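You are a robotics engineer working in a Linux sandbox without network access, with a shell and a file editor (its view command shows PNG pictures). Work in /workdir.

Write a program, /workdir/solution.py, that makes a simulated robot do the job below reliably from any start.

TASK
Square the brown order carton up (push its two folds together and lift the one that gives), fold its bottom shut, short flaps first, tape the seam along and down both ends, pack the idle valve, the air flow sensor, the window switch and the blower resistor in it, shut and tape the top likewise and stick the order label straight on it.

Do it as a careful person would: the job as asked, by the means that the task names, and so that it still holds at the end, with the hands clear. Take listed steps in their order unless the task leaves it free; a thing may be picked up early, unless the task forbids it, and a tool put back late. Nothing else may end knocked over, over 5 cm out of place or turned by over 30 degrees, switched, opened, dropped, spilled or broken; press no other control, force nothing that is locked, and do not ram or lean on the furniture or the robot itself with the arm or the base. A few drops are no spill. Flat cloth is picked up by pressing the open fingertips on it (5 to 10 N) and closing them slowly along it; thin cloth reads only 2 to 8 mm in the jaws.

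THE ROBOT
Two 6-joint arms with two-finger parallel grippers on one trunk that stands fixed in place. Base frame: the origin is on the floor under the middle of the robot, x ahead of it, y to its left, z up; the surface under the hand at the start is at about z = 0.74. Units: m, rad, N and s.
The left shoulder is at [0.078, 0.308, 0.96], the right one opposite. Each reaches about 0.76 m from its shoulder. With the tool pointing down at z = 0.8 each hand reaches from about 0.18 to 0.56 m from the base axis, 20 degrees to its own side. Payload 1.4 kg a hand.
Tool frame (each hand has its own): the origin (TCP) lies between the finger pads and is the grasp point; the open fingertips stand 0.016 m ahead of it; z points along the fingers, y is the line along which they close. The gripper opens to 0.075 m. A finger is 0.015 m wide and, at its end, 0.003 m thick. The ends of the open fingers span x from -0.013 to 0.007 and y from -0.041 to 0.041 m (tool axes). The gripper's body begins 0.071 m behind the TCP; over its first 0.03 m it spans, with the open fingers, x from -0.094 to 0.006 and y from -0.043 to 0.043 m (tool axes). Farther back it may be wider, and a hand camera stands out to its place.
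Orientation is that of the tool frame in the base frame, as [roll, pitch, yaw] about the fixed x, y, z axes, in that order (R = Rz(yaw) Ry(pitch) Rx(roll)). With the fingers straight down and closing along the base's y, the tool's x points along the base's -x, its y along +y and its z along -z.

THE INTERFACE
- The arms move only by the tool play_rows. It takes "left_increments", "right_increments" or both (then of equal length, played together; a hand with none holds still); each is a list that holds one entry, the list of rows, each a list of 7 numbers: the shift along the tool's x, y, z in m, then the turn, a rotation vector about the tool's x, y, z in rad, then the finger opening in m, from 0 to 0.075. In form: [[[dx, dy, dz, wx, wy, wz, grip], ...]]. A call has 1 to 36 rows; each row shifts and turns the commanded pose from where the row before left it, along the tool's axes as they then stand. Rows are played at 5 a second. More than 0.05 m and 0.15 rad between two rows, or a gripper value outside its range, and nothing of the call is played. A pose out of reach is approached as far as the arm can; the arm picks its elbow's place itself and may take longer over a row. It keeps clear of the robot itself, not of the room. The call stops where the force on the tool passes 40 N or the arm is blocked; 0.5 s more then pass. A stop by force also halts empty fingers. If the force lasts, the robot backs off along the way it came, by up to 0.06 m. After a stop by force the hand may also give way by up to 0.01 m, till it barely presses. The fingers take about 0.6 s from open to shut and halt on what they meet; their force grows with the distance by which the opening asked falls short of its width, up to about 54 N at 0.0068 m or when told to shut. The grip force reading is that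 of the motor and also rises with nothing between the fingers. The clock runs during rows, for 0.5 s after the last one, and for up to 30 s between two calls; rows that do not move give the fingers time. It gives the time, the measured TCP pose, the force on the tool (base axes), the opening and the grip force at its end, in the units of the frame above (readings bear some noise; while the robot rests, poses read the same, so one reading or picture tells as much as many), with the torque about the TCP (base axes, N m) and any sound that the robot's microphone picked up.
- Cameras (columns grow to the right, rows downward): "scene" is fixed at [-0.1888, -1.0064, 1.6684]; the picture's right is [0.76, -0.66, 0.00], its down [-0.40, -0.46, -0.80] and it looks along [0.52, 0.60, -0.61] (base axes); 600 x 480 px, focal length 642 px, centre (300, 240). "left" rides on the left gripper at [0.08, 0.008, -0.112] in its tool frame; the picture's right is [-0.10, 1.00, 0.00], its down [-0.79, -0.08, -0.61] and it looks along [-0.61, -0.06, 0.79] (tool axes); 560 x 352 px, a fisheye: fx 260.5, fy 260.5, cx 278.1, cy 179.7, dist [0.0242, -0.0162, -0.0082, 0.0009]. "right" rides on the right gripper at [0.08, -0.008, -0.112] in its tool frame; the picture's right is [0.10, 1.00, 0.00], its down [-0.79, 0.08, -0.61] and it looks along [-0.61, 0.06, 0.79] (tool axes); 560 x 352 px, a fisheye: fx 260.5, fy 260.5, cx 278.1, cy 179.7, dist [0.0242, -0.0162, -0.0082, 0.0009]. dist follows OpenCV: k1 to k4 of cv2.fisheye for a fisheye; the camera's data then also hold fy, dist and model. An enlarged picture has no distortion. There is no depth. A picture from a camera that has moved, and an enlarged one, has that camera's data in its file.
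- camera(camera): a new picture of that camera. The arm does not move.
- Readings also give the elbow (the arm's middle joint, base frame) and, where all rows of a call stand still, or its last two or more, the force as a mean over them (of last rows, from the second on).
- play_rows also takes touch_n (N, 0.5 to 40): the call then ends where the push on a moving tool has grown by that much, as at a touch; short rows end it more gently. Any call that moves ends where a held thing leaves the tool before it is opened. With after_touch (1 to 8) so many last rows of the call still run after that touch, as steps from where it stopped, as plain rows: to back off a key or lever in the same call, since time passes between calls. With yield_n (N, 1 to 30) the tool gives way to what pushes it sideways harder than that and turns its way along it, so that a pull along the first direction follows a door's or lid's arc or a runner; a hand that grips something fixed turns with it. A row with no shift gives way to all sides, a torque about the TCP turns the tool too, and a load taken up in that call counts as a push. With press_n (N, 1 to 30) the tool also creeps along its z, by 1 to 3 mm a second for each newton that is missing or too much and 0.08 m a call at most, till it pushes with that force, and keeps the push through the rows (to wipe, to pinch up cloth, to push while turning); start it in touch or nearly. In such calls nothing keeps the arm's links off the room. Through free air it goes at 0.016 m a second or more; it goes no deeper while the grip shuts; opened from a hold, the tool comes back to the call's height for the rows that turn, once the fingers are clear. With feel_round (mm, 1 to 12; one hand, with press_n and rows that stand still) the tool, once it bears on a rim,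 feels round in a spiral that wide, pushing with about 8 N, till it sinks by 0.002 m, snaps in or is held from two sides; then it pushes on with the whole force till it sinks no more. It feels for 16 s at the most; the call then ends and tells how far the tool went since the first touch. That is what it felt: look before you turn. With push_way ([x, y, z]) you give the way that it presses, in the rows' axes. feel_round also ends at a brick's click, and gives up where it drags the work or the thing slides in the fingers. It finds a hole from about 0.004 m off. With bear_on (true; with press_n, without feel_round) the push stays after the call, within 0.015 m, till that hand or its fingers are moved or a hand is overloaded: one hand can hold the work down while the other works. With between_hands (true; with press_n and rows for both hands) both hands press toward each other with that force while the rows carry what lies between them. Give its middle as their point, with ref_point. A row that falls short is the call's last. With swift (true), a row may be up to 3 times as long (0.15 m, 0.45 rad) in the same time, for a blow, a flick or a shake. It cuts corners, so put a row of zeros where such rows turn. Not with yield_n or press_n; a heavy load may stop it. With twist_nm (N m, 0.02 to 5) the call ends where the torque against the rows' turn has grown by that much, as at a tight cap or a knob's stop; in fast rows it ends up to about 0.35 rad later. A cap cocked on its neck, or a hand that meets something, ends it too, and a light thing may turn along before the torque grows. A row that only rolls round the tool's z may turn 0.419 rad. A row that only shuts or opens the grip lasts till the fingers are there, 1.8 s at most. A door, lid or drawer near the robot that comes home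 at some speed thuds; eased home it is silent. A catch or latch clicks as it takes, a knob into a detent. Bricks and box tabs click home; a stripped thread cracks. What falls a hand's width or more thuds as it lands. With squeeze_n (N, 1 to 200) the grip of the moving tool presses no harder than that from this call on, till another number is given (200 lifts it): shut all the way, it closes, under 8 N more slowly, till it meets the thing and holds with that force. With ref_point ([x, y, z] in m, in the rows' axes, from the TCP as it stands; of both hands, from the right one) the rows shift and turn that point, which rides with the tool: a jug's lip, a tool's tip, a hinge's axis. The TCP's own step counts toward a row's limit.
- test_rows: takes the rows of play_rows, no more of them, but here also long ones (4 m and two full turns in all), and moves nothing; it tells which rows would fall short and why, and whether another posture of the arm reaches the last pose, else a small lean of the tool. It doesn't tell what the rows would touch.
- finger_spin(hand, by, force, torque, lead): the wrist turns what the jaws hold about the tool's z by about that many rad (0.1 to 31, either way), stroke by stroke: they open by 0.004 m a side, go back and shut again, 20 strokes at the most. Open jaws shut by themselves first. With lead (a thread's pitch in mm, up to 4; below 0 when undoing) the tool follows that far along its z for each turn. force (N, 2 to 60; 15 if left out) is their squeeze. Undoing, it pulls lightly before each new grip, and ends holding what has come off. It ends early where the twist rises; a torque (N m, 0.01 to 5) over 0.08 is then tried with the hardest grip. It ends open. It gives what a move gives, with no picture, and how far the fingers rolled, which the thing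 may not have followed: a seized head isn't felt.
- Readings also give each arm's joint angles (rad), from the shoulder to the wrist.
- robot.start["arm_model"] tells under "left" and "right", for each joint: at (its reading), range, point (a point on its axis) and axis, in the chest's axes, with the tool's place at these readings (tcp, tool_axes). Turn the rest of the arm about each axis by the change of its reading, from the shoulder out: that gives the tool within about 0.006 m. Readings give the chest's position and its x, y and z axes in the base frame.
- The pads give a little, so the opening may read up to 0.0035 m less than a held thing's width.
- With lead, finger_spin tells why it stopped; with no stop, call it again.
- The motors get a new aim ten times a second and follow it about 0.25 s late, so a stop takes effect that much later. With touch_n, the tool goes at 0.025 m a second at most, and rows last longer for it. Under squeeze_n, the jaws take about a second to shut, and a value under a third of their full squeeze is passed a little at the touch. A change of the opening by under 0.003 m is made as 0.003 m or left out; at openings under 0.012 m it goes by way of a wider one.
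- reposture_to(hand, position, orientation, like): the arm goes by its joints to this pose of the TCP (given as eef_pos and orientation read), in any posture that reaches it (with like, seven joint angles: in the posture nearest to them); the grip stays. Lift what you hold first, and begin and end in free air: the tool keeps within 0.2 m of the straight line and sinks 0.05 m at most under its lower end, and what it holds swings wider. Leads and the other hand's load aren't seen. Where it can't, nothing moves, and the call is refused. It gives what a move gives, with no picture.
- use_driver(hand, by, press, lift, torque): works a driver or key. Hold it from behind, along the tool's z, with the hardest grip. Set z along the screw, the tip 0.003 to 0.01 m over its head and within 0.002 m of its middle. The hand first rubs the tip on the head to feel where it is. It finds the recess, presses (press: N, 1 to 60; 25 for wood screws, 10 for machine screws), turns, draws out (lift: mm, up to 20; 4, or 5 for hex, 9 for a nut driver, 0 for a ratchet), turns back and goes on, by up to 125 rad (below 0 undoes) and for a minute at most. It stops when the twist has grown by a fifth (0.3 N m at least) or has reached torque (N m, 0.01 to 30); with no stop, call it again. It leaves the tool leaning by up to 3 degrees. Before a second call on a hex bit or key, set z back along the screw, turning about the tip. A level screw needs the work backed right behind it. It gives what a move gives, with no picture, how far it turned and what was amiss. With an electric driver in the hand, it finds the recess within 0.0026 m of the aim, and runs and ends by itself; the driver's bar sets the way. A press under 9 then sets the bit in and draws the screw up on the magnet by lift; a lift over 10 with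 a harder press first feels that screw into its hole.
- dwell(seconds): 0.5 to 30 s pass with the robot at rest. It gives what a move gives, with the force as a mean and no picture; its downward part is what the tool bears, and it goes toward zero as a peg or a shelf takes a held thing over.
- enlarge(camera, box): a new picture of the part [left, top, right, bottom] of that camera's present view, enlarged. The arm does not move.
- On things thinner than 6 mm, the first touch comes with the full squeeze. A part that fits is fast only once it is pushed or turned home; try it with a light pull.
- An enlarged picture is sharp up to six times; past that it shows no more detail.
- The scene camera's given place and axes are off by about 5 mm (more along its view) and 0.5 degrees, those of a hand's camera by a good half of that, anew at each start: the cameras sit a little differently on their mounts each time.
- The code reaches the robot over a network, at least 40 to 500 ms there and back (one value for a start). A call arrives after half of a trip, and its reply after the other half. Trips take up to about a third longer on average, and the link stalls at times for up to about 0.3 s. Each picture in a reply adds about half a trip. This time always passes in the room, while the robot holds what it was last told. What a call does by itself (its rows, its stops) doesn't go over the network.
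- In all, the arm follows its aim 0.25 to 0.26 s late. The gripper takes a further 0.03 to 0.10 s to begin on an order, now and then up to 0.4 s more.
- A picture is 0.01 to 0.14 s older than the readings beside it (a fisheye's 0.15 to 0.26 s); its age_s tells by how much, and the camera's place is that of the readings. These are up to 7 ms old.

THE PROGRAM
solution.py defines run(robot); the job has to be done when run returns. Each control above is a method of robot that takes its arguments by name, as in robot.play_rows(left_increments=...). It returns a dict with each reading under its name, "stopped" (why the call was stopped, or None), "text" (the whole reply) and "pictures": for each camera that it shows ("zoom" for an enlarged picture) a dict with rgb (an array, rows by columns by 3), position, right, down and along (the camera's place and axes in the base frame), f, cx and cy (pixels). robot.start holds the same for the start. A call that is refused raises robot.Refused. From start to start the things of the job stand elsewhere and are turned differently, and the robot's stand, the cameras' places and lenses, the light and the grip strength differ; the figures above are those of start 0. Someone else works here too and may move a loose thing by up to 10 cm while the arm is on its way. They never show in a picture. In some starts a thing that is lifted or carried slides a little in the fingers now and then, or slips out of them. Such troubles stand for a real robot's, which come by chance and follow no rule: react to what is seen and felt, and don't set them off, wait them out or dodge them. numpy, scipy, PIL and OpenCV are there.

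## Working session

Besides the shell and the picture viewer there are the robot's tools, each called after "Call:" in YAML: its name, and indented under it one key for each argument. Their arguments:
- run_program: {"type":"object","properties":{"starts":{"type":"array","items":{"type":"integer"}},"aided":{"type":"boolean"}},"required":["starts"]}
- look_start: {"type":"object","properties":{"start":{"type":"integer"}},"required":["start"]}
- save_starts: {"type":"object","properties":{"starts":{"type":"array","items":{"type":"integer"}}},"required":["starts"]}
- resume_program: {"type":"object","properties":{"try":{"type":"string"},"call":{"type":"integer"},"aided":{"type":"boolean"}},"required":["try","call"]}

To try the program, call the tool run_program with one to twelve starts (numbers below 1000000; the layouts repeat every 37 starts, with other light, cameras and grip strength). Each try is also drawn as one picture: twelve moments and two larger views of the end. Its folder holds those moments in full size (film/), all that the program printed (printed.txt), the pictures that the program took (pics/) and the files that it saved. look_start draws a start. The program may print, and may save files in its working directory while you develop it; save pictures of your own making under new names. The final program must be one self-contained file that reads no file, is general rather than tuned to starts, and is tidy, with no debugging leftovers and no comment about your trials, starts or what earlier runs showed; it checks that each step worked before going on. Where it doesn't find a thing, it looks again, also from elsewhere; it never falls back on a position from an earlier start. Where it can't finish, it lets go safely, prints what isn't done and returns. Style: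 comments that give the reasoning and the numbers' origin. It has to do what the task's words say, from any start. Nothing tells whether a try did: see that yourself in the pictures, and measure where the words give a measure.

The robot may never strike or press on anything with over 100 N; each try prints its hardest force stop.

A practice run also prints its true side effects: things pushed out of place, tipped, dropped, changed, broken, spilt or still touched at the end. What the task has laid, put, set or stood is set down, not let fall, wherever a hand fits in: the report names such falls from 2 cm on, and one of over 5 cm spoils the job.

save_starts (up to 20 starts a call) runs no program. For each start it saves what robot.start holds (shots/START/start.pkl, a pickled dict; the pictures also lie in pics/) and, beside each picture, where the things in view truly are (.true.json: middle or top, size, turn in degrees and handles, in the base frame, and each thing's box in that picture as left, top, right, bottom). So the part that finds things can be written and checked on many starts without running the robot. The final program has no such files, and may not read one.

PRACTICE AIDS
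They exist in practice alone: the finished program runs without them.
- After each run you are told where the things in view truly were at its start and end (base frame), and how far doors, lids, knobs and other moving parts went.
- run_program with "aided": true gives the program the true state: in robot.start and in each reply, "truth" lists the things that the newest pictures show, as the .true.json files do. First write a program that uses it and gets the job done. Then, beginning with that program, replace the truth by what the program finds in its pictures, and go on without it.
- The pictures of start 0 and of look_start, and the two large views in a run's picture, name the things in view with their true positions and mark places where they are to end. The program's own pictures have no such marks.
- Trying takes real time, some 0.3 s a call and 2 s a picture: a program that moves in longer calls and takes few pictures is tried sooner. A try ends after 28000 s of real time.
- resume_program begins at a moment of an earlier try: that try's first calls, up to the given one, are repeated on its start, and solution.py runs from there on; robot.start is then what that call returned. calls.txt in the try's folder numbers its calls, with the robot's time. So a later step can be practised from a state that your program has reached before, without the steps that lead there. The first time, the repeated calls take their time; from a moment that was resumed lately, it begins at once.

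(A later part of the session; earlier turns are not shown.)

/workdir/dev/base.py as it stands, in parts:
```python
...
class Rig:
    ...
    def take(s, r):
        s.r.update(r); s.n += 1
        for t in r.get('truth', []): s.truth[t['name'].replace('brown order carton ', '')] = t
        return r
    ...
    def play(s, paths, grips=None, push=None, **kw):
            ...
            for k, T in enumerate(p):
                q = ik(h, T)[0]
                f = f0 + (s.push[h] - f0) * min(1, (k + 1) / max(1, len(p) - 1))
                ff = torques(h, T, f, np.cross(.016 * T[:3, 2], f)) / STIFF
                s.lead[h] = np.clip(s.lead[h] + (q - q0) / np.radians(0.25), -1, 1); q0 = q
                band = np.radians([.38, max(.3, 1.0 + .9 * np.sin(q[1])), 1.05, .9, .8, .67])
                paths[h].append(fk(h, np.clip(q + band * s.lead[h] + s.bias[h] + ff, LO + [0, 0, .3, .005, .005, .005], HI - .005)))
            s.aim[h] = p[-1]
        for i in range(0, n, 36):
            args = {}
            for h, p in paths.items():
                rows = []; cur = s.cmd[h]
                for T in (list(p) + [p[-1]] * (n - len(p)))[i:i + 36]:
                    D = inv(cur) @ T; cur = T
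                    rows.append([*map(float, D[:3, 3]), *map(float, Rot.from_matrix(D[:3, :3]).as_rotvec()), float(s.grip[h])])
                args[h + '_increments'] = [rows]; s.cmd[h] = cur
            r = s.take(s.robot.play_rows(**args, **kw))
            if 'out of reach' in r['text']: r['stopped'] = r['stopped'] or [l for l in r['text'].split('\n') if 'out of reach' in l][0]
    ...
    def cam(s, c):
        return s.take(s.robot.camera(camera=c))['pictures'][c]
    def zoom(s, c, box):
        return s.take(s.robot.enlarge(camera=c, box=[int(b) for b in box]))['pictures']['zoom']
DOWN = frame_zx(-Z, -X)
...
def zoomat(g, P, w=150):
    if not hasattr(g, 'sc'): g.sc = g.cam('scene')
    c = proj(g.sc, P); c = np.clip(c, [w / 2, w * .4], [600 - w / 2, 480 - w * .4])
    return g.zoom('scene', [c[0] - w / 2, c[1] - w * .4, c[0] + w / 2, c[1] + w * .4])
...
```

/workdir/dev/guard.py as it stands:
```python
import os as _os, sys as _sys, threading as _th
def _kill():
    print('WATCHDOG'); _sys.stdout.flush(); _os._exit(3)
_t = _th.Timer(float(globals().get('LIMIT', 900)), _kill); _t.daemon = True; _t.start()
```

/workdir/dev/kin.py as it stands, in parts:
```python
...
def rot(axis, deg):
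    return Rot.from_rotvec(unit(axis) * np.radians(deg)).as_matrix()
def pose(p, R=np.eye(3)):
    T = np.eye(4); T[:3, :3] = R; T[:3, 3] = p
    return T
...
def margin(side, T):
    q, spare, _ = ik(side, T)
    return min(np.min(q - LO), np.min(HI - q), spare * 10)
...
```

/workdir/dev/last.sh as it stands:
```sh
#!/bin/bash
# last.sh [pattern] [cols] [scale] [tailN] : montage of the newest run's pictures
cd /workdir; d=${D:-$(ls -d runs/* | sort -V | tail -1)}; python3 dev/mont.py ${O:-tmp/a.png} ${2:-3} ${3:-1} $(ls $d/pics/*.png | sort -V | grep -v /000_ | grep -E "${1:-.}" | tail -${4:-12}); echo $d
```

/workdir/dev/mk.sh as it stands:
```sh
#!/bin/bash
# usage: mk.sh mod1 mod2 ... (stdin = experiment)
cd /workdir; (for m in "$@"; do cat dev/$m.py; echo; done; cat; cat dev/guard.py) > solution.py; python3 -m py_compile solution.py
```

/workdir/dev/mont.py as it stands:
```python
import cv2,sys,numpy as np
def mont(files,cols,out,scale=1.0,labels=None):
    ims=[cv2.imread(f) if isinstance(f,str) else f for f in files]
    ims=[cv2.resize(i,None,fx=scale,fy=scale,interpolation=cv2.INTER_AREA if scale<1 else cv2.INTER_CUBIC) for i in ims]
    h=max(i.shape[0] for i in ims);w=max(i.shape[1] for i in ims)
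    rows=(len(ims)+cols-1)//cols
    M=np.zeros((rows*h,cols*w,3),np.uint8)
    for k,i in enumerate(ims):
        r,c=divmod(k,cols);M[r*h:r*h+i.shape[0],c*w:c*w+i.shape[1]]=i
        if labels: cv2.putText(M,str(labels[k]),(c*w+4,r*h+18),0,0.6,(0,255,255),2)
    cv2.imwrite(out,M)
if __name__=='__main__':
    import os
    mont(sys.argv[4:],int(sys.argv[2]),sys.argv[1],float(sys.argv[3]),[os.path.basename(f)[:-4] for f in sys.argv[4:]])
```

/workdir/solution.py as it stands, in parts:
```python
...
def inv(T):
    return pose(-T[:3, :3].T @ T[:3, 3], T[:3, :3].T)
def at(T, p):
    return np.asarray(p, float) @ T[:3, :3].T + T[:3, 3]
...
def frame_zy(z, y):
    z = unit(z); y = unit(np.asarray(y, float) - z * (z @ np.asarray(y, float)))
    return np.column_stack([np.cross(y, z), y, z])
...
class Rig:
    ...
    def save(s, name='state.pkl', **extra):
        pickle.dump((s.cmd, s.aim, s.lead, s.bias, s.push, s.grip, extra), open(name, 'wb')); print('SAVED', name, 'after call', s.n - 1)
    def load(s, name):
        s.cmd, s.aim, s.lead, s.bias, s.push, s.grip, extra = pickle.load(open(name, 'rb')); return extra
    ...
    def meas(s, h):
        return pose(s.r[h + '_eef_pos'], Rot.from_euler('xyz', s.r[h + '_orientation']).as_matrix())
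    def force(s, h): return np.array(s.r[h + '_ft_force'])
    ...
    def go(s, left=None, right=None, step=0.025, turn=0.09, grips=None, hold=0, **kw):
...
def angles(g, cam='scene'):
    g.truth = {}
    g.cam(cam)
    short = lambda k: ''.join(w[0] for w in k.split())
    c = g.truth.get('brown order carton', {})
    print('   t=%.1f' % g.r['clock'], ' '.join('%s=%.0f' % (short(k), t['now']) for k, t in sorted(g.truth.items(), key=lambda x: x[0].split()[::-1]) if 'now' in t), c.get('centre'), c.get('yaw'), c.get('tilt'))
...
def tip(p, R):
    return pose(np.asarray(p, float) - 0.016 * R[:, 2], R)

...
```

Call:
resume_program:
  try: "012_start12"
  call: 21
  aided: true

```text
start 12: the program ran to its end; ended at 84 s after 25 calls; force stops 0; side effects: none; picture: runs/013_start12/film.png
truly, at the start (base frame, m): idle valve middle [0.483, 0.214, 0.759], turned 80.0 degrees; brown order carton inside top [0.418, 0.004, 0.829], turned -80.0 degrees; air flow sensor middle [0.234, 0.353, 0.754], turned 81.0 degrees; window switch middle [0.346, 0.389, 0.756], turned 45.0 degrees; blower resistor middle [0.275, 0.27, 0.756], turned 174.0 degrees; order label middle [0.566, 0.279, 0.816], turned -80.0 degrees; brown order carton front bottom flap middle [0.37, -0.005, 0.743], turned to 0.0 degrees (shut 90.0, open 0.0); brown order carton left bottom flap middle [0.367, 0.03, 0.749], turned to 0.0 degrees (shut 90.0, open 0.0); brown order carton back bottom flap middle [0.4, -0.172, 0.752], turned to 0.0 degrees (shut 90.0, open 0.0); brown order carton left wall middle [0.456, 0.046, 0.749], turned to 2.0 degrees (shut 90.0, open 0.0); brown order carton right bottom flap middle [0.41, -0.206, 0.746], turned to -0.0 degrees (shut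 90.0, open 0.0); brown order carton back wall middle [0.492, -0.155, 0.752], turned to 178.0 degrees (shut 90.0, open 0.0); brown order carton right wall middle [0.498, -0.19, 0.746], turned to 2.0 degrees (shut 90.0, open 0.0); brown order carton left top flap middle [0.544, 0.062, 0.749], turned to 0.0 degrees (shut 90.0, open 0.0); brown order carton front top flap middle [0.554, 0.028, 0.743], turned to 0.0 degrees (shut 90.0, open 0.0); label feeder middle [0.592, 0.284, 0.778], turned -80.0 degrees
truly, at the end (base frame, m): idle valve middle [0.483, 0.214, 0.759], turned 80.0 degrees; brown order carton inside top [0.418, 0.017, 0.829], turned -79.0 degrees; air flow sensor middle [0.234, 0.353, 0.754], turned 81.0 degrees; window switch middle [0.346, 0.389, 0.756], turned 45.0 degrees; blower resistor middle [0.275, 0.27, 0.756], turned 174.0 degrees; order label middle [0.566, 0.279, 0.816], turned -80.0 degrees; brown order carton right wall middle [0.499, -0.169, 0.78], turned to 25.9 degrees (shut 90.0, open 0.0); brown order carton back wall middle [0.49, -0.125, 0.821], turned to 154.1 degrees (shut 90.0, open 0.0); brown order carton right bottom flap middle [0.411, -0.186, 0.78], turned to 0.0 degrees (shut 90.0, open 0.0); brown order carton back bottom flap middle [0.398, -0.143, 0.821], turned to -0.0 degrees (shut 90.0, open 0.0); brown order carton right top flap middle [0.587, -0.152, 0.78], turned to -0.0 degrees (shut 90.0, open 0.0); brown order carton back top flap middle [0.583, -0.107, 0.821], turned to 0.0 degrees (shut 90.0, open 0.0); red tape gun middle [0.554, -0.42, 0.77], turned 20.0 degrees; label feeder middle [0.592, 0.284, 0.778], turned -80.0 degrees; brown order carton left wall middle [0.453, 0.069, 0.783], turned to 25.9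 degrees (shut 90.0, open 0.0); brown order carton left top flap middle [0.541, 0.085, 0.783], turned to 0.3 degrees (shut 90.0, open 0.0)
truly, parts that move: brown order carton front bottom flap turns from 90 (shut) to 0 (open) degrees: 0 at the start, 0 to 0.4 on the way, 0.4 at the end; brown order carton left bottom flap turns from 90 (shut) to 0 (open) degrees: 0 at the start, 0 to 0 on the way, -0 at the end; brown order carton back bottom flap turns from 90 (shut) to 0 (open) degrees: 0 at the start, 0 to 0 on the way, -0 at the end; brown order carton left wall turns from 90 (shut) to 0 (open) degrees: 2 at the start, 2 to 89.1 on the way, 25.9 at the end; brown order carton right bottom flap turns from 90 (shut) to 0 (open) degrees: -0 at the start, -0 to -0 on the way, 0 at the end; brown order carton back wall turns from 90 (shut) to 0 (open) degrees: 178 at the start, 90.9 to 178 on the way, 154.1 at the end; brown order carton right wall turns from 90 (shut) to 0 (open) degrees: 2 at the start, 2 to 89.1 on the way, 25.9 at the end; brown order carton left top flap turns from 90 (shut) to 0 (open) degrees: 0 at the start, 0 to 0.3 on the way, 0.3 at the end
   t=28.9 bbf=-0 fbf=0 lbf=-0 rbf=0 btf=0 ltf=0 rtf=-0 bw=91 lw=89 rw=89 None None None
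   t=30.7 bbf=-0 fbf=0 lbf=-0 rbf=0 btf=0 ftf=0 ltf=0 bw=154 lw=26 rw=26 None None None
   t=41.4 bbf=-0 fbf=0 lbf=-0 rbf=0 btf=0 ftf=0 ltf=0 bw=154 lw=26 rw=26 None None None
   t=45.9 bbf=-0 fbf=0 lbf=-0 rbf=0 btf=0 ltf=0 rtf=-0 bw=154 lw=26 rw=26 None None None
   t=48.8 bbf=-0 fbf=0 lbf=-0 rbf=0 btf=0 ftf=0 ltf=0 bw=154 lw=26 None None None
   t=54.4 bbf=-0 fbf=0 lbf=-0 rbf=0 btf=0 ftf=0 ltf=0 rtf=-0 bw=154 lw=26 None None None
   t=58.3 bbf=-0 fbf=0 lbf=-0 rbf=0 btf=0 ftf=0 ltf=0 bw=154 lw=26 rw=26 None None None
   t=61.6 bbf=-0 fbf=0 lbf=-0 rbf=0 btf=0 ftf=0 ltf=0 rtf=-0 bw=154 lw=26 None None None
   t=67.2 bbf=-0 fbf=0 lbf=-0 rbf=0 btf=0 ftf=0 ltf=0 rtf=-0 bw=154 lw=26 None None None
   t=71.5 bbf=-0 fbf=0 lbf=-0 rbf=0 btf=0 ftf=0 ltf=0 bw=154 lw=26 rw=26 None None None
   t=75.2 bbf=-0 fbf=0 lbf=-0 rbf=0 btf=0 ftf=0 ltf=0 bw=154 lw=26 None None None
   t=80.9 bbf=-0 fbf=0 lbf=-0 rbf=0 btf=0 ftf=0 ltf=0 bw=154 lw=26 None None None
SAVED state.pkl after call 25
```

```bash
cd /workdir && dev/mk.sh kin base <<'E'
def run(robot):
    g=Rig(robot); C=g.load('/workdir/runs/012_start12/state.pkl')['C']; u,v=C[:3,0],C[:3,1]
    tp=lambda h:(at(inv(C),at(g.meas(h),[0,0,.016]))*1000).round(1)
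    RR=frame_zy(-u-Z*.9+v*.6,-u); RL=frame_zy(u-Z*.7+.7*v,-Z)
    arc=lambda a,r=.17:tip(at(C,[.112+r*np.cos(np.radians(a)),0,.004+r*np.sin(np.radians(a))]),RR)
    g.go(right=[arc(70),arc(90)],left=tip(at(C,[-.128,0.005,.003]),RL),step=.01,push={'right':0*u});angles(g)
    for a in (105,115,125,135):
        g.go(right=[arc(b) for b in np.linspace(75,a,5)],step=.01);print(a,tp('right'),g.force('right'));angles(g)
        g.go(right=[arc(b,.175) for b in np.linspace(a,65,5)],step=.01);angles(g)
    g.save(C=C)
E
sed -i 's/RL=frame_zy(u-Z\*.7+.7\*v,-Z)/RL=frame_zy(u-Z*.7+.7*v,-Z-u)/' solution.py
```

```text
(no output)
```

Call:
resume_program:
  try: "012_start12"
  call: 21
  aided: true

```text
start 12: the program ran to its end; ended at 66 s after 18 calls; force stops 0; side effects: wj carton right is still touched; picture: runs/014_start12/film.png
truly, at the start (base frame, m): idle valve middle [0.483, 0.214, 0.759], turned 80.0 degrees; brown order carton inside top [0.418, 0.004, 0.829], turned -80.0 degrees; air flow sensor middle [0.234, 0.353, 0.754], turned 81.0 degrees; window switch middle [0.346, 0.389, 0.756], turned 45.0 degrees; blower resistor middle [0.275, 0.27, 0.756], turned 174.0 degrees; order label middle [0.566, 0.279, 0.816], turned -80.0 degrees; brown order carton front bottom flap middle [0.37, -0.005, 0.743], turned to 0.0 degrees (shut 90.0, open 0.0); brown order carton left bottom flap middle [0.367, 0.03, 0.749], turned to 0.0 degrees (shut 90.0, open 0.0); brown order carton back bottom flap middle [0.4, -0.172, 0.752], turned to 0.0 degrees (shut 90.0, open 0.0); brown order carton left wall middle [0.456, 0.046, 0.749], turned to 2.0 degrees (shut 90.0, open 0.0); brown order carton right bottom flap middle [0.41, -0.206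, 0.746], turned to -0.0 degrees (shut 90.0, open 0.0); brown order carton back wall middle [0.492, -0.155, 0.752], turned to 178.0 degrees (shut 90.0, open 0.0); brown order carton right wall middle [0.498, -0.19, 0.746], turned to 2.0 degrees (shut 90.0, open 0.0); brown order carton left top flap middle [0.544, 0.062, 0.749], turned to 0.0 degrees (shut 90.0, open 0.0); brown order carton front top flap middle [0.554, 0.028, 0.743], turned to 0.0 degrees (shut 90.0, open 0.0); label feeder middle [0.592, 0.284, 0.778], turned -80.0 degrees
truly, at the end (base frame, m): brown order carton middle [0.473, 0.015, 0.743], turned -79.0 degrees; idle valve middle [0.483, 0.214, 0.759], turned 80.0 degrees; brown order carton inside top [0.429, 0.006, 0.829], turned -79.0 degrees; air flow sensor middle [0.234, 0.353, 0.754], turned 81.0 degrees; window switch middle [0.346, 0.389, 0.756], turned 45.0 degrees; blower resistor middle [0.275, 0.27, 0.756], turned 174.0 degrees; order label middle [0.566, 0.279, 0.816], turned -80.0 degrees; brown order carton left wall middle [0.455, 0.103, 0.824], turned to 67.6 degrees (shut 90.0, open 0.0); brown order carton right wall middle [0.503, -0.136, 0.822], turned to 67.6 degrees (shut 90.0, open 0.0); brown order carton left bottom flap middle [0.367, 0.085, 0.824], turned to -0.0 degrees (shut 90.0, open 0.0); brown order carton right bottom flap middle [0.415, -0.154, 0.822], turned to 0.0 degrees (shut 90.0, open 0.0); brown order carton back wall middle [0.486, -0.048, 0.903], turned to 112.4 degrees (shut 90.0, open 0.0); brown order carton left top flap middle [0.543, 0.121, 0.824], turned to 0.3 degrees (shut 90.0, open 0.0); brown order carton back bottom flap middle [0.394, -0.067, 0.903], turned to -0.0 degrees (shut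 90.0, open 0.0); brown order carton right top flap middle [0.591, -0.118, 0.822], turned to -0.0 degrees (shut 90.0, open 0.0); brown order carton front bottom flap middle [0.381, -0.004, 0.743], turned to 0.4 degrees (shut 90.0, open 0.0)
truly, parts that move: brown order carton front bottom flap turns from 90 (shut) to 0 (open) degrees: 0 at the start, 0 to 0.4 on the way, 0.4 at the end; brown order carton left bottom flap turns from 90 (shut) to 0 (open) degrees: 0 at the start, 0 to 0 on the way, -0 at the end; brown order carton back bottom flap turns from 90 (shut) to 0 (open) degrees: 0 at the start, 0 to 0 on the way, -0 at the end; brown order carton left wall turns from 90 (shut) to 0 (open) degrees: 2 at the start, 2 to 135 on the way, 67.6 at the end; brown order carton right bottom flap turns from 90 (shut) to 0 (open) degrees: -0 at the start, -0 to -0 on the way, 0 at the end; brown order carton back wall turns from 90 (shut) to 0 (open) degrees: 178 at the start, 45 to 178 on the way, 112.4 at the end; brown order carton right wall turns from 90 (shut) to 0 (open) degrees: 2 at the start, 2 to 135 on the way, 67.6 at the end; brown order carton left top flap turns from 90 (shut) to 0 (open) degrees: 0 at the start, 0 to 0.3 on the way, 0.3 at the end
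   t=29.1 bbf=-0 fbf=0 lbf=-0 rbf=0 btf=0 ftf=0 ltf=0 rtf=-0 bw=93 lw=87 rw=87 [0.463, 0.028, 0.743] -79.0 0
105 [ 70.3   2.4 174.9] [-0.4 -2.4  3.3]
   t=33.1 bbf=-0 fbf=0 lbf=-0 rbf=0 btf=0 ltf=0 rtf=-0 bw=77 lw=103 rw=103 [0.464, 0.027, 0.744] -80.0 1
   t=37.2 bbf=-0 fbf=0 lbf=-0 rbf=0 btf=0 ltf=0 rtf=-0 bw=118 lw=62 rw=62 [0.465, 0.026, 0.743] -80.0 0
115 [ 37.2   1.3 163.5] [-0.5 -0.9  3.4]
   t=41.1 bbf=-0 fbf=0 lbf=-0 rbf=0 btf=0 ltf=0 rtf=-0 bw=65 lw=115 rw=115 [0.465, 0.026, 0.744] -80.0 1
   t=45.2 bbf=-0 fbf=0 lbf=-0 rbf=0 ftf=0 ltf=0 rtf=-0 bw=117 lw=63 rw=63 [0.465, 0.025, 0.743] -80.0 0
125 [ 16.6   4.3 149.3] [ 0.3 -1.6  3.9]
   t=49.9 bbf=-0 fbf=0 lbf=-0 rbf=0 btf=0 ltf=0 rtf=-0 bw=53 lw=127 rw=127 [0.469, 0.02, 0.746] -79.0 2
   t=54.8 bbf=-0 fbf=0 lbf=-0 rbf=0 btf=0 ltf=0 rtf=-0 bw=115 lw=65 rw=65 [0.469, 0.02, 0.743] -79.0 0
135 [  6.5   9.7 136. ] [-1.2 -7.9  7.7]
   t=60.3 bbf=-0 fbf=0 lbf=-0 rbf=0 btf=0 ltf=0 rtf=-0 bw=45 lw=135 rw=135 [0.481, 0.015, 0.749] -76.0 3
   t=66.0 bbf=-0 fbf=0 lbf=-0 rbf=0 btf=0 ltf=0 rtf=-0 bw=112 lw=68 rw=68 [0.473, 0.015, 0.743] -78.0 0
SAVED state.pkl after call 18
```

```bash
cd /workdir && dev/mk.sh kin base <<'E'
def run(robot):
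    g=Rig(robot); C=g.load('/workdir/runs/012_start12/state.pkl')['C']; u,v=C[:3,0],C[:3,1]
    tp=lambda h:(at(inv(C),at(g.meas(h),[0,0,.016]))*1000).round(1)
    RR=frame_zy(-u-Z*.9+v*.6,-u)
    arc=lambda a,r=.17:tip(at(C,[.112+r*np.cos(np.radians(a)),0,.004+r*np.sin(np.radians(a))]),RR)
    g.go(right=[arc(70),arc(93)],step=.01,push={'right':0*u});angles(g)
    RL=g.aim['left'][:3,:3]
    g.go(left=[tip(at(C,[-.14,0,.03]),RL),tip(at(C,[-.18,0,.09]),RL)]);angles(g)
    c=g.truth['brown order carton']; D=pose(np.array(c['centre'])-[0,0,.002],rot(Z,c['yaw']))
    RL=frame_zy(u*.6+v-Z*.65,-Z)
    fl=lambda a,r=.06:tip(at(D,[-.122+r*np.sin(np.radians(a)),-.05-r*np.cos(np.radians(a)),.06]),RL)
    g.go(left=[fl(-40,.08)]);angles(g)
    for a in (30,60,90,120):
        g.go(left=[fl(a-15),fl(a)],step=.01);print(a,tp('left'),g.force('left'));angles(g)
    g.go(left=tip(at(D,[-.1,-.16,.08]),RL),step=.015);angles(g)
    g.go(right=[arc(70,.18),arc(60,.25)],step=.01);angles(g)
    g.cam('left')
    g.save(C=C)
E
```

```text
(no output)
```

Call:
resume_program:
  try: "012_start12"
  call: 21
  aided: true

```text
start 12: the program crashed; ended at 31 s after 5 calls; force stops 0; side effects: wj carton right is still touched; wj carton back is still touched; picture: runs/015_start12/film.png
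truly, at the start (base frame, m): idle valve middle [0.483, 0.214, 0.759], turned 80.0 degrees; brown order carton inside top [0.418, 0.004, 0.829], turned -80.0 degrees; air flow sensor middle [0.234, 0.353, 0.754], turned 81.0 degrees; window switch middle [0.346, 0.389, 0.756], turned 45.0 degrees; blower resistor middle [0.275, 0.27, 0.756], turned 174.0 degrees; order label middle [0.566, 0.279, 0.816], turned -80.0 degrees; brown order carton front bottom flap middle [0.37, -0.005, 0.743], turned to 0.0 degrees (shut 90.0, open 0.0); brown order carton left bottom flap middle [0.367, 0.03, 0.749], turned to 0.0 degrees (shut 90.0, open 0.0); brown order carton back bottom flap middle [0.4, -0.172, 0.752], turned to 0.0 degrees (shut 90.0, open 0.0); brown order carton left wall middle [0.456, 0.046, 0.749], turned to 2.0 degrees (shut 90.0, open 0.0); brown order carton right bottom flap middle [0.41, -0.206, 0.746], turned to -0.0 degrees (shut 90.0, open 0.0); brown order carton back wall middle [0.492, -0.155, 0.752], turned to 178.0 degrees (shut 90.0, open 0.0); brown order carton right wall middle [0.498, -0.19, 0.746], turned to 2.0 degrees (shut 90.0, open 0.0); brown order carton left top flap middle [0.544, 0.062, 0.749], turned to 0.0 degrees (shut 90.0, open 0.0); brown order carton front top flap middle [0.554, 0.028, 0.743], turned to 0.0 degrees (shut 90.0, open 0.0); label feeder middle [0.592, 0.284, 0.778], turned -80.0 degrees
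truly, at the end (base frame, m): brown order carton middle [0.46, 0.043, 0.743], turned -80.0 degrees; idle valve middle [0.483, 0.214, 0.759], turned 80.0 degrees; brown order carton inside top [0.416, 0.035, 0.829], turned -80.0 degrees; air flow sensor middle [0.234, 0.353, 0.754], turned 81.0 degrees; blower resistor middle [0.275, 0.27, 0.756], turned 174.0 degrees; order label middle [0.566, 0.279, 0.816], turned -80.0 degrees; brown order carton left wall middle [0.44, 0.154, 0.829], turned to 84.2 degrees (shut 90.0, open 0.0); brown order carton left bottom flap middle [0.352, 0.138, 0.829], turned to -0.0 degrees (shut 90.0, open 0.0); brown order carton right wall middle [0.483, -0.086, 0.829], turned to 84.2 degrees (shut 90.0, open 0.0); brown order carton left top flap middle [0.529, 0.17, 0.829], turned to 0.4 degrees (shut 90.0, open 0.0); brown order carton right bottom flap middle [0.395, -0.101, 0.829], turned to 0.0 degrees (shut 90.0, open 0.0); brown order carton back wall middle [0.463, 0.026, 0.915], turned to 95.8 degrees (shut 90.0, open 0.0); brown order carton right top flap middle [0.572, -0.07, 0.829], turned to -0.0 degrees (shut 90.0, open 0.0); brown order carton back bottom flap middle [0.371, 0.009, 0.915], turned to -0.0 degrees (shut 90.0, open 0.0); brown order carton back top flap middle [0.555, 0.043, 0.915], turned to 0.0 degrees (shut 90.0, open 0.0); label feeder middle [0.592, 0.284, 0.778], turned -80.0 degrees
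truly, parts that move: brown order carton front bottom flap turns from 90 (shut) to 0 (open) degrees: 0 at the start, 0 to 0.4 on the way, 0.4 at the end; brown order carton left bottom flap turns from 90 (shut) to 0 (open) degrees: 0 at the start, 0 to 0 on the way, -0 at the end; brown order carton back bottom flap turns from 90 (shut) to 0 (open) degrees: 0 at the start, 0 to 0 on the way, -0 at the end; brown order carton left wall turns from 90 (shut) to 0 (open) degrees: 2 at the start, 2 to 88.5 on the way, 84.2 at the end; brown order carton right bottom flap turns from 90 (shut) to 0 (open) degrees: -0 at the start, -0 to -0 on the way, 0 at the end; brown order carton back wall turns from 90 (shut) to 0 (open) degrees: 178 at the start, 91.5 to 178 on the way, 95.8 at the end; brown order carton right wall turns from 90 (shut) to 0 (open) degrees: 2 at the start, 2 to 88.5 on the way, 84.2 at the end; brown order carton left top flap turns from 90 (shut) to 0 (open) degrees: 0 at the start, 0 to 0.4 on the way, 0.4 at the end
   t=29.1 bbf=-0 fbf=0 lbf=-0 rbf=0 btf=0 ftf=0 ltf=0 rtf=-0 bw=92 lw=88 rw=88 [0.464, 0.025, 0.743] -79.0 0
   t=30.7 bbf=-0 fbf=0 lbf=-0 rbf=0 btf=0 ltf=0 rtf=-0 bw=96 lw=84 rw=84 [0.46, 0.043, 0.743] -80.0 0
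   !! margin left -0.502 (array([-0.0587,  0.9636,  3.1744, -2.0381, -0.2673, -1.4175]), np.float64(0.4616218578832192))
Traceback (most recent call last):
  File "solution.py", line 193, in run
    g.go(left=[fl(-40,.08)]);angles(g)
    ~~~~^^^^^^^^^^^^^^^^^^^^
  File "solution.py", line 155, in go
    return s.play(paths, grips, **kw)
           ~~~~~~^^^^^^^^^^^^^^^^^^^^
  File "solution.py", line 133, in play
    r = s.take(s.robot.play_rows(**args, **kw))
               ~~~~~~~~~~~~~~~~~^^^^^^^^^^^^^^
Refused: row 13 steps farther than a row can; nothing moved
```

```bash
cd /workdir && dev/last.sh . 3 .8 9
```

```text
runs/015_start12
```

View /workdir/tmp/a.png

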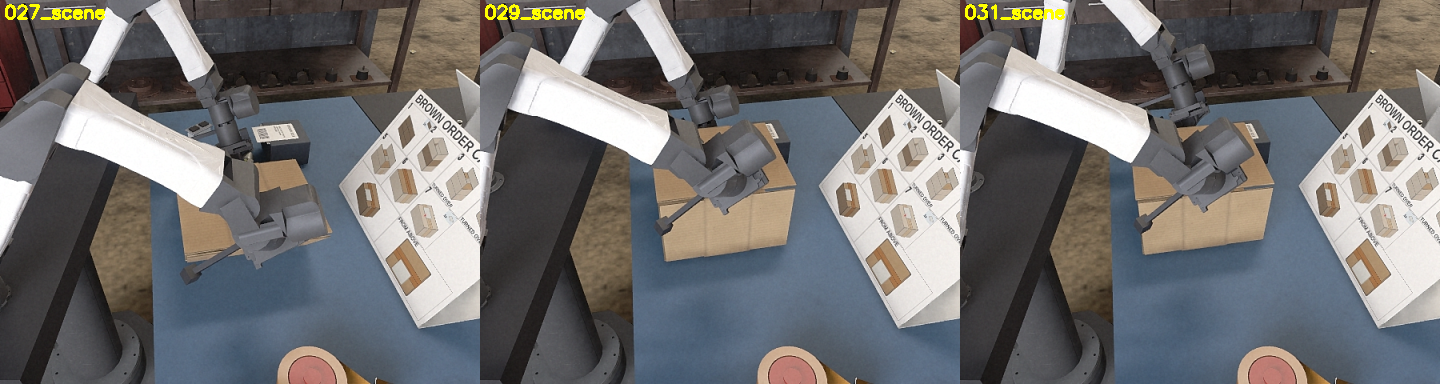

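```bash
cd /workdir && cat >> dev/base.py <<'E'
_TRY = np.random.default_rng(0).normal(size=(400, 3)); _TRY *= (np.linspace(0, 1, 400) ** .6 / np.linalg.norm(_TRY, axis=1))[:, None]
def best(h, p, R, off=(0, 0, .016), need=.12):
    for w in _TRY:
        Q = Rot.from_rotvec(w).as_matrix() @ R; T = pose(p - Q @ np.array(off), Q)
        if margin(h, T) > need: return T
    raise Exception('unreachable')
E
python3 - <<'E'
s=open('/workdir/dev/base.py').read()
s=s.replace("""        for i in range(0, n, 36):
""","""        fine = {h: [] for h in paths}; cur = dict(s.cmd)
        for k in range(n):
            tg = {h: p[min(k, len(p) - 1)] for h, p in paths.items()}
            D = {h: inv(cur[h]) @ tg[h] for h in paths}; rv = {h: Rot.from_matrix(D[h][:3, :3]).as_rotvec() for h in paths}
            m = int(1 + max(max(np.linalg.norm(D[h][:3, 3]) / .048, np.linalg.norm(rv[h]) / .145) for h in paths))
            for h in paths: fine[h] += [cur[h] @ pose(D[h][:3, 3] * j / m, Rot.from_rotvec(rv[h] * j / m).as_matrix()) for j in range(1, m + 1)]
            cur = tg
        paths = fine; n = max(len(p) for p in paths.values())
        for i in range(0, n, 36):
""")
open('/workdir/dev/base.py','w').write(s)
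E
dev/mk.sh kin base <<'E'
def run(robot):
    g=Rig(robot); C=g.load('/workdir/runs/012_start12/state.pkl')['C']; u,v=C[:3,0],C[:3,1]
    tp=lambda h:(at(inv(C),at(g.meas(h),[0,0,.016]))*1000).round(1)
    RR=frame_zy(-u-Z*.9+v*.6,-u)
    arc=lambda a,r=.165:tip(at(C,[.112+r*np.cos(np.radians(a)),0,.004+r*np.sin(np.radians(a))]),RR)
    g.go(right=[arc(70),arc(96)],step=.01,push={'right':0*u});angles(g)
    RL=g.aim['left'][:3,:3]
    g.go(left=[tip(at(C,[-.14,0,.03]),RL),tip(at(C,[-.18,0,.09]),RL)]);angles(g)
    c=g.truth['brown order carton']; D=pose(np.array(c['centre'])-[0,0,.002],rot(Z,c['yaw']))
    RL=frame_zy(u*.6+v-Z*.9,-Z)
    fl=lambda a,r=.05:best('left',at(D,[-.122+r*np.sin(np.radians(a)),-.05-r*np.cos(np.radians(a)),.035]),RL)
    g.go(left=[fl(-40,.08)]);angles(g)
    for a in (30,60,90,115):
        g.go(left=[fl(a-15),fl(a)],step=.01);print(a,tp('left'),g.force('left'));angles(g)
    g.go(left=best('left',at(D,[-.16,-.14,.08]),RL),step=.015);angles(g)
    g.go(right=[arc(70,.18),arc(60,.25)],step=.01);angles(g)
    g.cam('left')
    g.save(C=C)
E
```

```text
(no output)
```

Call:
resume_program:
  try: "012_start12"
  call: 21
  aided: true

```text
start 12: the program ran to its end; ended at 48 s after 19 calls; force stops 0; side effects: none; picture: runs/016_start12/film.png
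truly, at the start (base frame, m): idle valve middle [0.483, 0.214, 0.759], turned 80.0 degrees; brown order carton inside top [0.418, 0.004, 0.829], turned -80.0 degrees; air flow sensor middle [0.234, 0.353, 0.754], turned 81.0 degrees; window switch middle [0.346, 0.389, 0.756], turned 45.0 degrees; blower resistor middle [0.275, 0.27, 0.756], turned 174.0 degrees; order label middle [0.566, 0.279, 0.816], turned -80.0 degrees; brown order carton front bottom flap middle [0.37, -0.005, 0.743], turned to 0.0 degrees (shut 90.0, open 0.0); brown order carton left bottom flap middle [0.367, 0.03, 0.749], turned to 0.0 degrees (shut 90.0, open 0.0); brown order carton back bottom flap middle [0.4, -0.172, 0.752], turned to 0.0 degrees (shut 90.0, open 0.0); brown order carton left wall middle [0.456, 0.046, 0.749], turned to 2.0 degrees (shut 90.0, open 0.0); brown order carton right bottom flap middle [0.41, -0.206, 0.746], turned to -0.0 degrees (shut 90.0, open 0.0); brown order carton back wall middle [0.492, -0.155, 0.752], turned to 178.0 degrees (shut 90.0, open 0.0); brown order carton right wall middle [0.498, -0.19, 0.746], turned to 2.0 degrees (shut 90.0, open 0.0); brown order carton left top flap middle [0.544, 0.062, 0.749], turned to 0.0 degrees (shut 90.0, open 0.0); brown order carton front top flap middle [0.554, 0.028, 0.743], turned to 0.0 degrees (shut 90.0, open 0.0); label feeder middle [0.592, 0.284, 0.778], turned -80.0 degrees
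truly, at the end (base frame, m): brown order carton middle [0.502, 0.05, 0.743], turned -77.0 degrees; idle valve middle [0.483, 0.214, 0.759], turned 81.0 degrees; brown order carton inside top [0.458, 0.04, 0.829], turned -77.0 degrees; air flow sensor middle [0.234, 0.353, 0.754], turned 81.0 degrees; window switch middle [0.346, 0.389, 0.756], turned 45.0 degrees; blower resistor middle [0.275, 0.27, 0.756], turned 174.0 degrees; order label middle [0.566, 0.279, 0.816], turned -80.0 degrees; brown order carton left bottom flap middle [0.402, 0.083, 0.798], turned to 1.4 degrees (shut 90.0, open 0.0); brown order carton back bottom flap middle [0.439, -0.1, 0.853], turned to 0.0 degrees (shut 90.0, open 0.0); brown order carton right bottom flap middle [0.454, -0.153, 0.796], turned to 0.0 degrees (shut 90.0, open 0.0); brown order carton back wall middle [0.53, -0.079, 0.853], turned to 141.3 degrees (shut 90.0, open 0.0); brown order carton right wall middle [0.542, -0.133, 0.796], turned to 38.7 degrees (shut 90.0, open 0.0); brown order carton front bottom flap middle [0.41, 0.029, 0.743], turned to 0.4 degrees (shut 90.0, open 0.0); brown order carton left wall middle [0.49, 0.103, 0.799], turned to 38.7 degrees (shut 90.0, open 0.0); brown order carton back top flap middle [0.622, -0.059, 0.853], turned to 0.0 degrees (shut 90.0, open 0.0); brown order carton right top flap middle [0.63, -0.114, 0.796], turned to -0.0 degrees (shut 90.0, open 0.0)
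truly, parts that move: brown order carton front bottom flap turns from 90 (shut) to 0 (open) degrees: 0 at the start, 0 to 0.4 on the way, 0.4 at the end; brown order carton left bottom flap turns from 90 (shut) to 0 (open) degrees: 0 at the start, 0 to 4.9 on the way, 1.4 at the end; brown order carton back bottom flap turns from 90 (shut) to 0 (open) degrees: 0 at the start, 0 to 0 on the way, 0 at the end; brown order carton left wall turns from 90 (shut) to 0 (open) degrees: 2 at the start, 2 to 99.9 on the way, 38.7 at the end; brown order carton right bottom flap turns from 90 (shut) to 0 (open) degrees: -0 at the start, -0 to -0 on the way, 0 at the end; brown order carton back wall turns from 90 (shut) to 0 (open) degrees: 178 at the start, 80.1 to 178 on the way, 141.3 at the end; brown order carton right wall turns from 90 (shut) to 0 (open) degrees: 2 at the start, 2 to 99.9 on the way, 38.7 at the end; brown order carton left top flap turns from 90 (shut) to 0 (open) degrees: 0 at the start, 0 to 0.4 on the way, 0.4 at the end
   t=29.3 bbf=-0 fbf=0 lbf=-0 rbf=0 btf=0 ftf=0 ltf=0 rtf=-0 bw=91 lw=89 rw=89 [0.465, 0.025, 0.743] -79.0 0
   t=30.9 bbf=0 fbf=0 lbf=-0 rbf=0 btf=0 ltf=0 rtf=-0 bw=93 lw=87 rw=87 [0.46, 0.042, 0.743] -79.0 0
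   t=34.2 bbf=0 fbf=0 lbf=-0 rbf=0 btf=0 ftf=0 ltf=0 rtf=-0 bw=93 lw=87 rw=87 [0.46, 0.042, 0.743] -79.0 0
30 [-135.5 -100.2   19.9] [-0.7  4.3  3.3]
   t=36.7 bbf=0 fbf=0 lbf=5 rbf=0 btf=0 ftf=0 ltf=0 rtf=-0 bw=91 lw=89 rw=89 [0.465, 0.038, 0.743] -75.0 0
60 [-113.4  -75.5   29.4] [-2.4  2.7 -4.4]
   t=38.2 bbf=0 fbf=0 lbf=4 rbf=0 btf=0 ftf=0 ltf=0 rtf=-0 bw=83 lw=97 rw=97 [0.485, 0.018, 0.743] -73.0 0
90 [-106.7  -49.8   28.3] [-4.4  1.1  2.9]
   t=39.6 bbf=0 fbf=0 lbf=3 rbf=0 btf=0 ftf=0 ltf=0 rtf=-0 bw=80 lw=100 rw=100 [0.51, 0.013, 0.745] -71.0 1
115 [-111.8  -29.4   27.4] [-4.   0.9  2.7]
   t=40.9 bbf=0 fbf=0 lbf=2 rbf=0 btf=0 ftf=0 ltf=0 rtf=-0 bw=80 lw=100 rw=100 [0.518, 0.011, 0.745] -76.0 1
   t=43.6 bbf=0 fbf=0 lbf=2 rbf=0 btf=0 ftf=0 ltf=0 rtf=-0 bw=87 lw=93 rw=93 [0.507, 0.035, 0.743] -75.0 0
   t=47.5 bbf=0 fbf=0 lbf=1 rbf=0 btf=0 ltf=0 rtf=-0 bw=141 lw=39 rw=39 [0.502, 0.05, 0.743] -77.0 0
SAVED state.pkl after call 19
```

```bash
cd /workdir && dev/last.sh . 3 .7 6
```

```text
runs/016_start12
```

View /workdir/tmp/a.png

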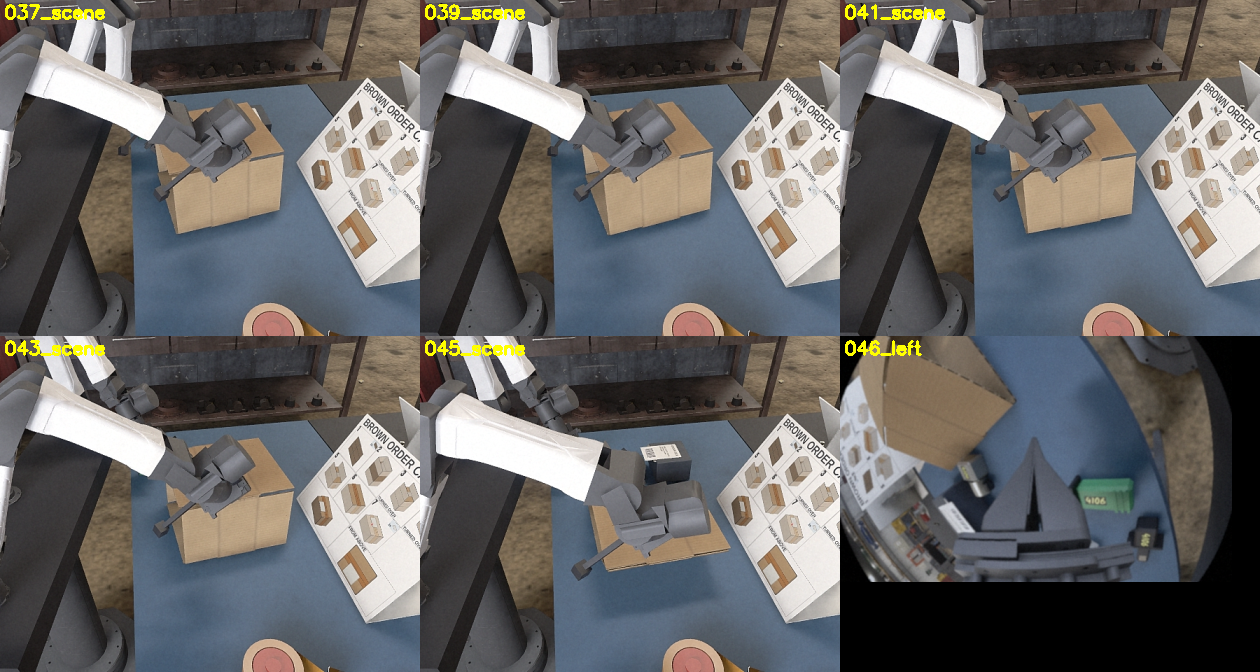

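```bash
cd /workdir && dev/mk.sh kin base <<'E'
def run(robot):
    g=Rig(robot); C=g.load('/workdir/runs/012_start12/state.pkl')['C']; u,v=C[:3,0],C[:3,1]
    tp=lambda h:(at(inv(C),at(g.meas(h),[0,0,.016]))*1000).round(1)
    RR=frame_zy(-u-Z*1.3+v*.6,-u)
    arc=lambda a,r=.172:tip(at(C,[.108+r*np.cos(np.radians(a)),0,.006+r*np.sin(np.radians(a))]),RR)
    g.go(right=[arc(70,.165),arc(90)],step=.01,push={'right':-5*Z-u});angles(g)
    RL=g.aim['left'][:3,:3]
    g.go(left=[tip(at(C,[-.14,0,.03]),RL),tip(at(C,[-.2,-.06,.09]),RL),tip(at(C,[-.3,-.1,.2]),RL)]);angles(g)
    g.go(right=[arc(105),arc(120),arc(135)],step=.01,push={'right':-4*Z-u});angles(g);print(tp('right'),g.force('right'))
    g.go(right=[arc(145)],step=.01);angles(g);print(tp('right'),g.force('right'))
    g.take(robot.dwell(seconds=30));angles(g)
    g.go(right=[arc(130,.18)],step=.01,push={'right':0*u})
    for a in (110,95,80,65): g.go(right=arc(a,.178),step=.01);angles(g)
    g.go(right=arc(55,.25),step=.01);angles(g)
    g.save(C=C)
E
```

```text
(no output)
```

Call:
resume_program:
  try: "012_start12"
  call: 21
  aided: true

```text
start 12: the program ran to its end; ended at 80 s after 21 calls; force stops 0; side effects: none; picture: runs/017_start12/film.png
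truly, at the start (base frame, m): idle valve middle [0.483, 0.214, 0.759], turned 80.0 degrees; brown order carton inside top [0.418, 0.004, 0.829], turned -80.0 degrees; air flow sensor middle [0.234, 0.353, 0.754], turned 81.0 degrees; window switch middle [0.346, 0.389, 0.756], turned 45.0 degrees; blower resistor middle [0.275, 0.27, 0.756], turned 174.0 degrees; order label middle [0.566, 0.279, 0.816], turned -80.0 degrees; brown order carton front bottom flap middle [0.37, -0.005, 0.743], turned to 0.0 degrees (shut 90.0, open 0.0); brown order carton left bottom flap middle [0.367, 0.03, 0.749], turned to 0.0 degrees (shut 90.0, open 0.0); brown order carton back bottom flap middle [0.4, -0.172, 0.752], turned to 0.0 degrees (shut 90.0, open 0.0); brown order carton left wall middle [0.456, 0.046, 0.749], turned to 2.0 degrees (shut 90.0, open 0.0); brown order carton right bottom flap middle [0.41, -0.206, 0.746], turned to -0.0 degrees (shut 90.0, open 0.0); brown order carton back wall middle [0.492, -0.155, 0.752], turned to 178.0 degrees (shut 90.0, open 0.0); brown order carton right wall middle [0.498, -0.19, 0.746], turned to 2.0 degrees (shut 90.0, open 0.0); brown order carton left top flap middle [0.544, 0.062, 0.749], turned to 0.0 degrees (shut 90.0, open 0.0); brown order carton front top flap middle [0.554, 0.028, 0.743], turned to 0.0 degrees (shut 90.0, open 0.0); label feeder middle [0.592, 0.284, 0.778], turned -80.0 degrees
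truly, at the end (base frame, m): brown order carton middle [0.47, 0.025, 0.743], turned -85.0 degrees; idle valve middle [0.483, 0.223, 0.759], turned 93.0 degrees; brown order carton inside top [0.426, 0.021, 0.829], turned -85.0 degrees; air flow sensor middle [0.234, 0.353, 0.754], turned 81.0 degrees; blower resistor middle [0.275, 0.27, 0.756], turned 174.0 degrees; order label middle [0.566, 0.28, 0.816], turned -80.0 degrees; brown order carton left bottom flap middle [0.369, 0.143, 0.829], turned to -0.0 degrees (shut 90.0, open 0.0); brown order carton right wall middle [0.481, -0.091, 0.829], turned to 93.7 degrees (shut 90.0, open 0.0); brown order carton right top flap middle [0.57, -0.083, 0.829], turned to -0.0 degrees (shut 90.0, open 0.0); brown order carton right bottom flap middle [0.391, -0.099, 0.829], turned to 0.0 degrees (shut 90.0, open 0.0); brown order carton left wall middle [0.458, 0.152, 0.829], turned to 93.7 degrees (shut 90.0, open 0.0); red tape gun middle [0.554, -0.42, 0.77], turned 20.0 degrees; brown order carton back bottom flap middle [0.376, 0.027, 0.916], turned to -0.0 degrees (shut 90.0, open 0.0); brown order carton back wall middle [0.469, 0.036, 0.916], turned to 86.3 degrees (shut 90.0, open 0.0); brown order carton back top flap middle [0.563, 0.044, 0.917], turned to -1.2 degrees (shut 90.0, open 0.0); brown order carton left top flap middle [0.548, 0.159, 0.829], turned to 1.3 degrees (shut 90.0, open 0.0)
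truly, parts that move: brown order carton front bottom flap turns from 90 (shut) to 0 (open) degrees: 0 at the start, 0 to 1.6 on the way, 1.3 at the end; brown order carton left bottom flap turns from 90 (shut) to 0 (open) degrees: 0 at the start, 0 to 0 on the way, -0 at the end; brown order carton back bottom flap turns from 90 (shut) to 0 (open) degrees: 0 at the start, 0 to 0 on the way, -0 at the end; brown order carton left wall turns from 90 (shut) to 0 (open) degrees: 2 at the start, 2 to 135 on the way, 93.7 at the end; brown order carton right bottom flap turns from 90 (shut) to 0 (open) degrees: -0 at the start, -0 to -0 on the way, 0 at the end; brown order carton back wall turns from 90 (shut) to 0 (open) degrees: 178 at the start, 45 to 178 on the way, 86.3 at the end; brown order carton right wall turns from 90 (shut) to 0 (open) degrees: 2 at the start, 2 to 135 on the way, 93.7 at the end; brown order carton left top flap turns from 90 (shut) to 0 (open) degrees: 0 at the start, 0 to 1.3 on the way, 1.3 at the end
   t=29.1 bbf=-0 fbf=0 lbf=-0 rbf=0 ftf=0 ltf=0 rtf=-0 bw=92 lw=88 rw=88 [0.465, 0.025, 0.743] -79.0 0
   t=32.5 bbf=-0 fbf=0 lbf=-0 rbf=0 btf=0 ftf=0 rtf=-0 bw=92 lw=88 rw=88 [0.465, 0.025, 0.743] -79.0 0
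   t=36.2 bbf=-0 fbf=1 lbf=-0 rbf=0 btf=-2 ftf=0 rtf=-0 bw=45 lw=135 rw=135 [0.468, 0.014, 0.743] -82.0 0
[ -2.   -8.7 128.3] [-3.8 -8.6 10.6]
   t=37.6 bbf=-0 fbf=1 lbf=-0 rbf=0 btf=-6 ftf=0 rtf=-0 bw=45 lw=135 rw=135 [0.471, 0.023, 0.743] -83.0 0
[-11.5  -4.9 126.9] [ -7.2 -15.2  19.3]
   t=68.3 bbf=-0 fbf=1 lbf=-0 rbf=0 btf=-8 ftf=0 rtf=-0 bw=45 lw=135 rw=135 [0.472, 0.027, 0.743] -84.0 0
   t=72.0 bbf=-0 fbf=1 lbf=-0 rbf=0 btf=-1 ftf=0 rtf=-0 bw=68 lw=112 rw=112 [0.47, 0.025, 0.743] -85.0 0
   t=73.7 bbf=-0 fbf=1 lbf=-0 rbf=0 btf=-1 ftf=0 rtf=-0 bw=84 lw=96 rw=96 [0.47, 0.025, 0.743] -85.0 0
   t=75.5 bbf=-0 fbf=1 lbf=-0 rbf=0 btf=-1 ftf=0 rtf=-0 bw=86 lw=94 rw=94 [0.47, 0.025, 0.743] -85.0 0
   t=77.2 bbf=-0 fbf=1 lbf=-0 rbf=0 btf=-1 ftf=0 rtf=-0 bw=86 lw=94 rw=94 [0.47, 0.025, 0.743] -85.0 0
   t=79.8 bbf=-0 lbf=-0 rbf=0 btf=-1 ltf=1 rtf=-0 bw=86 lw=94 rw=94 [0.47, 0.025, 0.743] -85.0 0
SAVED state.pkl after call 21
```

```bash
cd /workdir && cat >> dev/base.py <<'E'
def fproj(p, P):
    d = np.asarray(P) - p['position']; x, y, z = d @ p['right'], d @ p['down'], d @ p['along']
    if p.get('model') != 'fisheye': return np.stack([x / z * p['f'] + p['cx'], y / z * p['f'] + p['cy']], -1)
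    r = np.hypot(x, y) + 1e-12; t = np.arctan2(r, z); k = p['dist']
    t = t * (1 + k[0] * t**2 + k[1] * t**4 + k[2] * t**6 + k[3] * t**8)
    return np.stack([x / r * t * p['f'] + p['cx'], y / r * t * p['fy'] + p['cy']], -1)
def hzoom(g, h, P, w=150):
    c = fproj(g.cam(h), P); c = np.clip(c, [w / 2, w * .4], [560 - w / 2, 352 - w * .4])
    return g.zoom(h, [c[0] - w / 2, c[1] - w * .4, c[0] + w / 2, c[1] + w * .4])
E
dev/mk.sh kin base <<'E'
def run(robot):
    g=Rig(robot)
    G=pose([0.554,-0.42,0.77],rot(Z,20))
    for cp,tg,w,R in (([.12,0,.26],[.12,0,0],110,DOWN),([.02,0,.3],[.02,0,0],300,DOWN),([.10,.2,.2],[.12,0,0],100,rot(Z,-40)@DOWN),([.0,-.15,.2],[.12,0,0],130,rot(Z,40)@DOWN)):
        g.go(right=best('right',at(G,cp),R,(.08,-.008,-.112)),hold=3)
        hzoom(g,'right',at(G,tg),w)
    print(g.truth['red tape gun'],g.truth['leaflet'])
    g.go(right=pose([.3,-.1,.95],DOWN))
    zoomat(g,at(G,[.08,0,0]),160)
E
```

```text
(no output)
```

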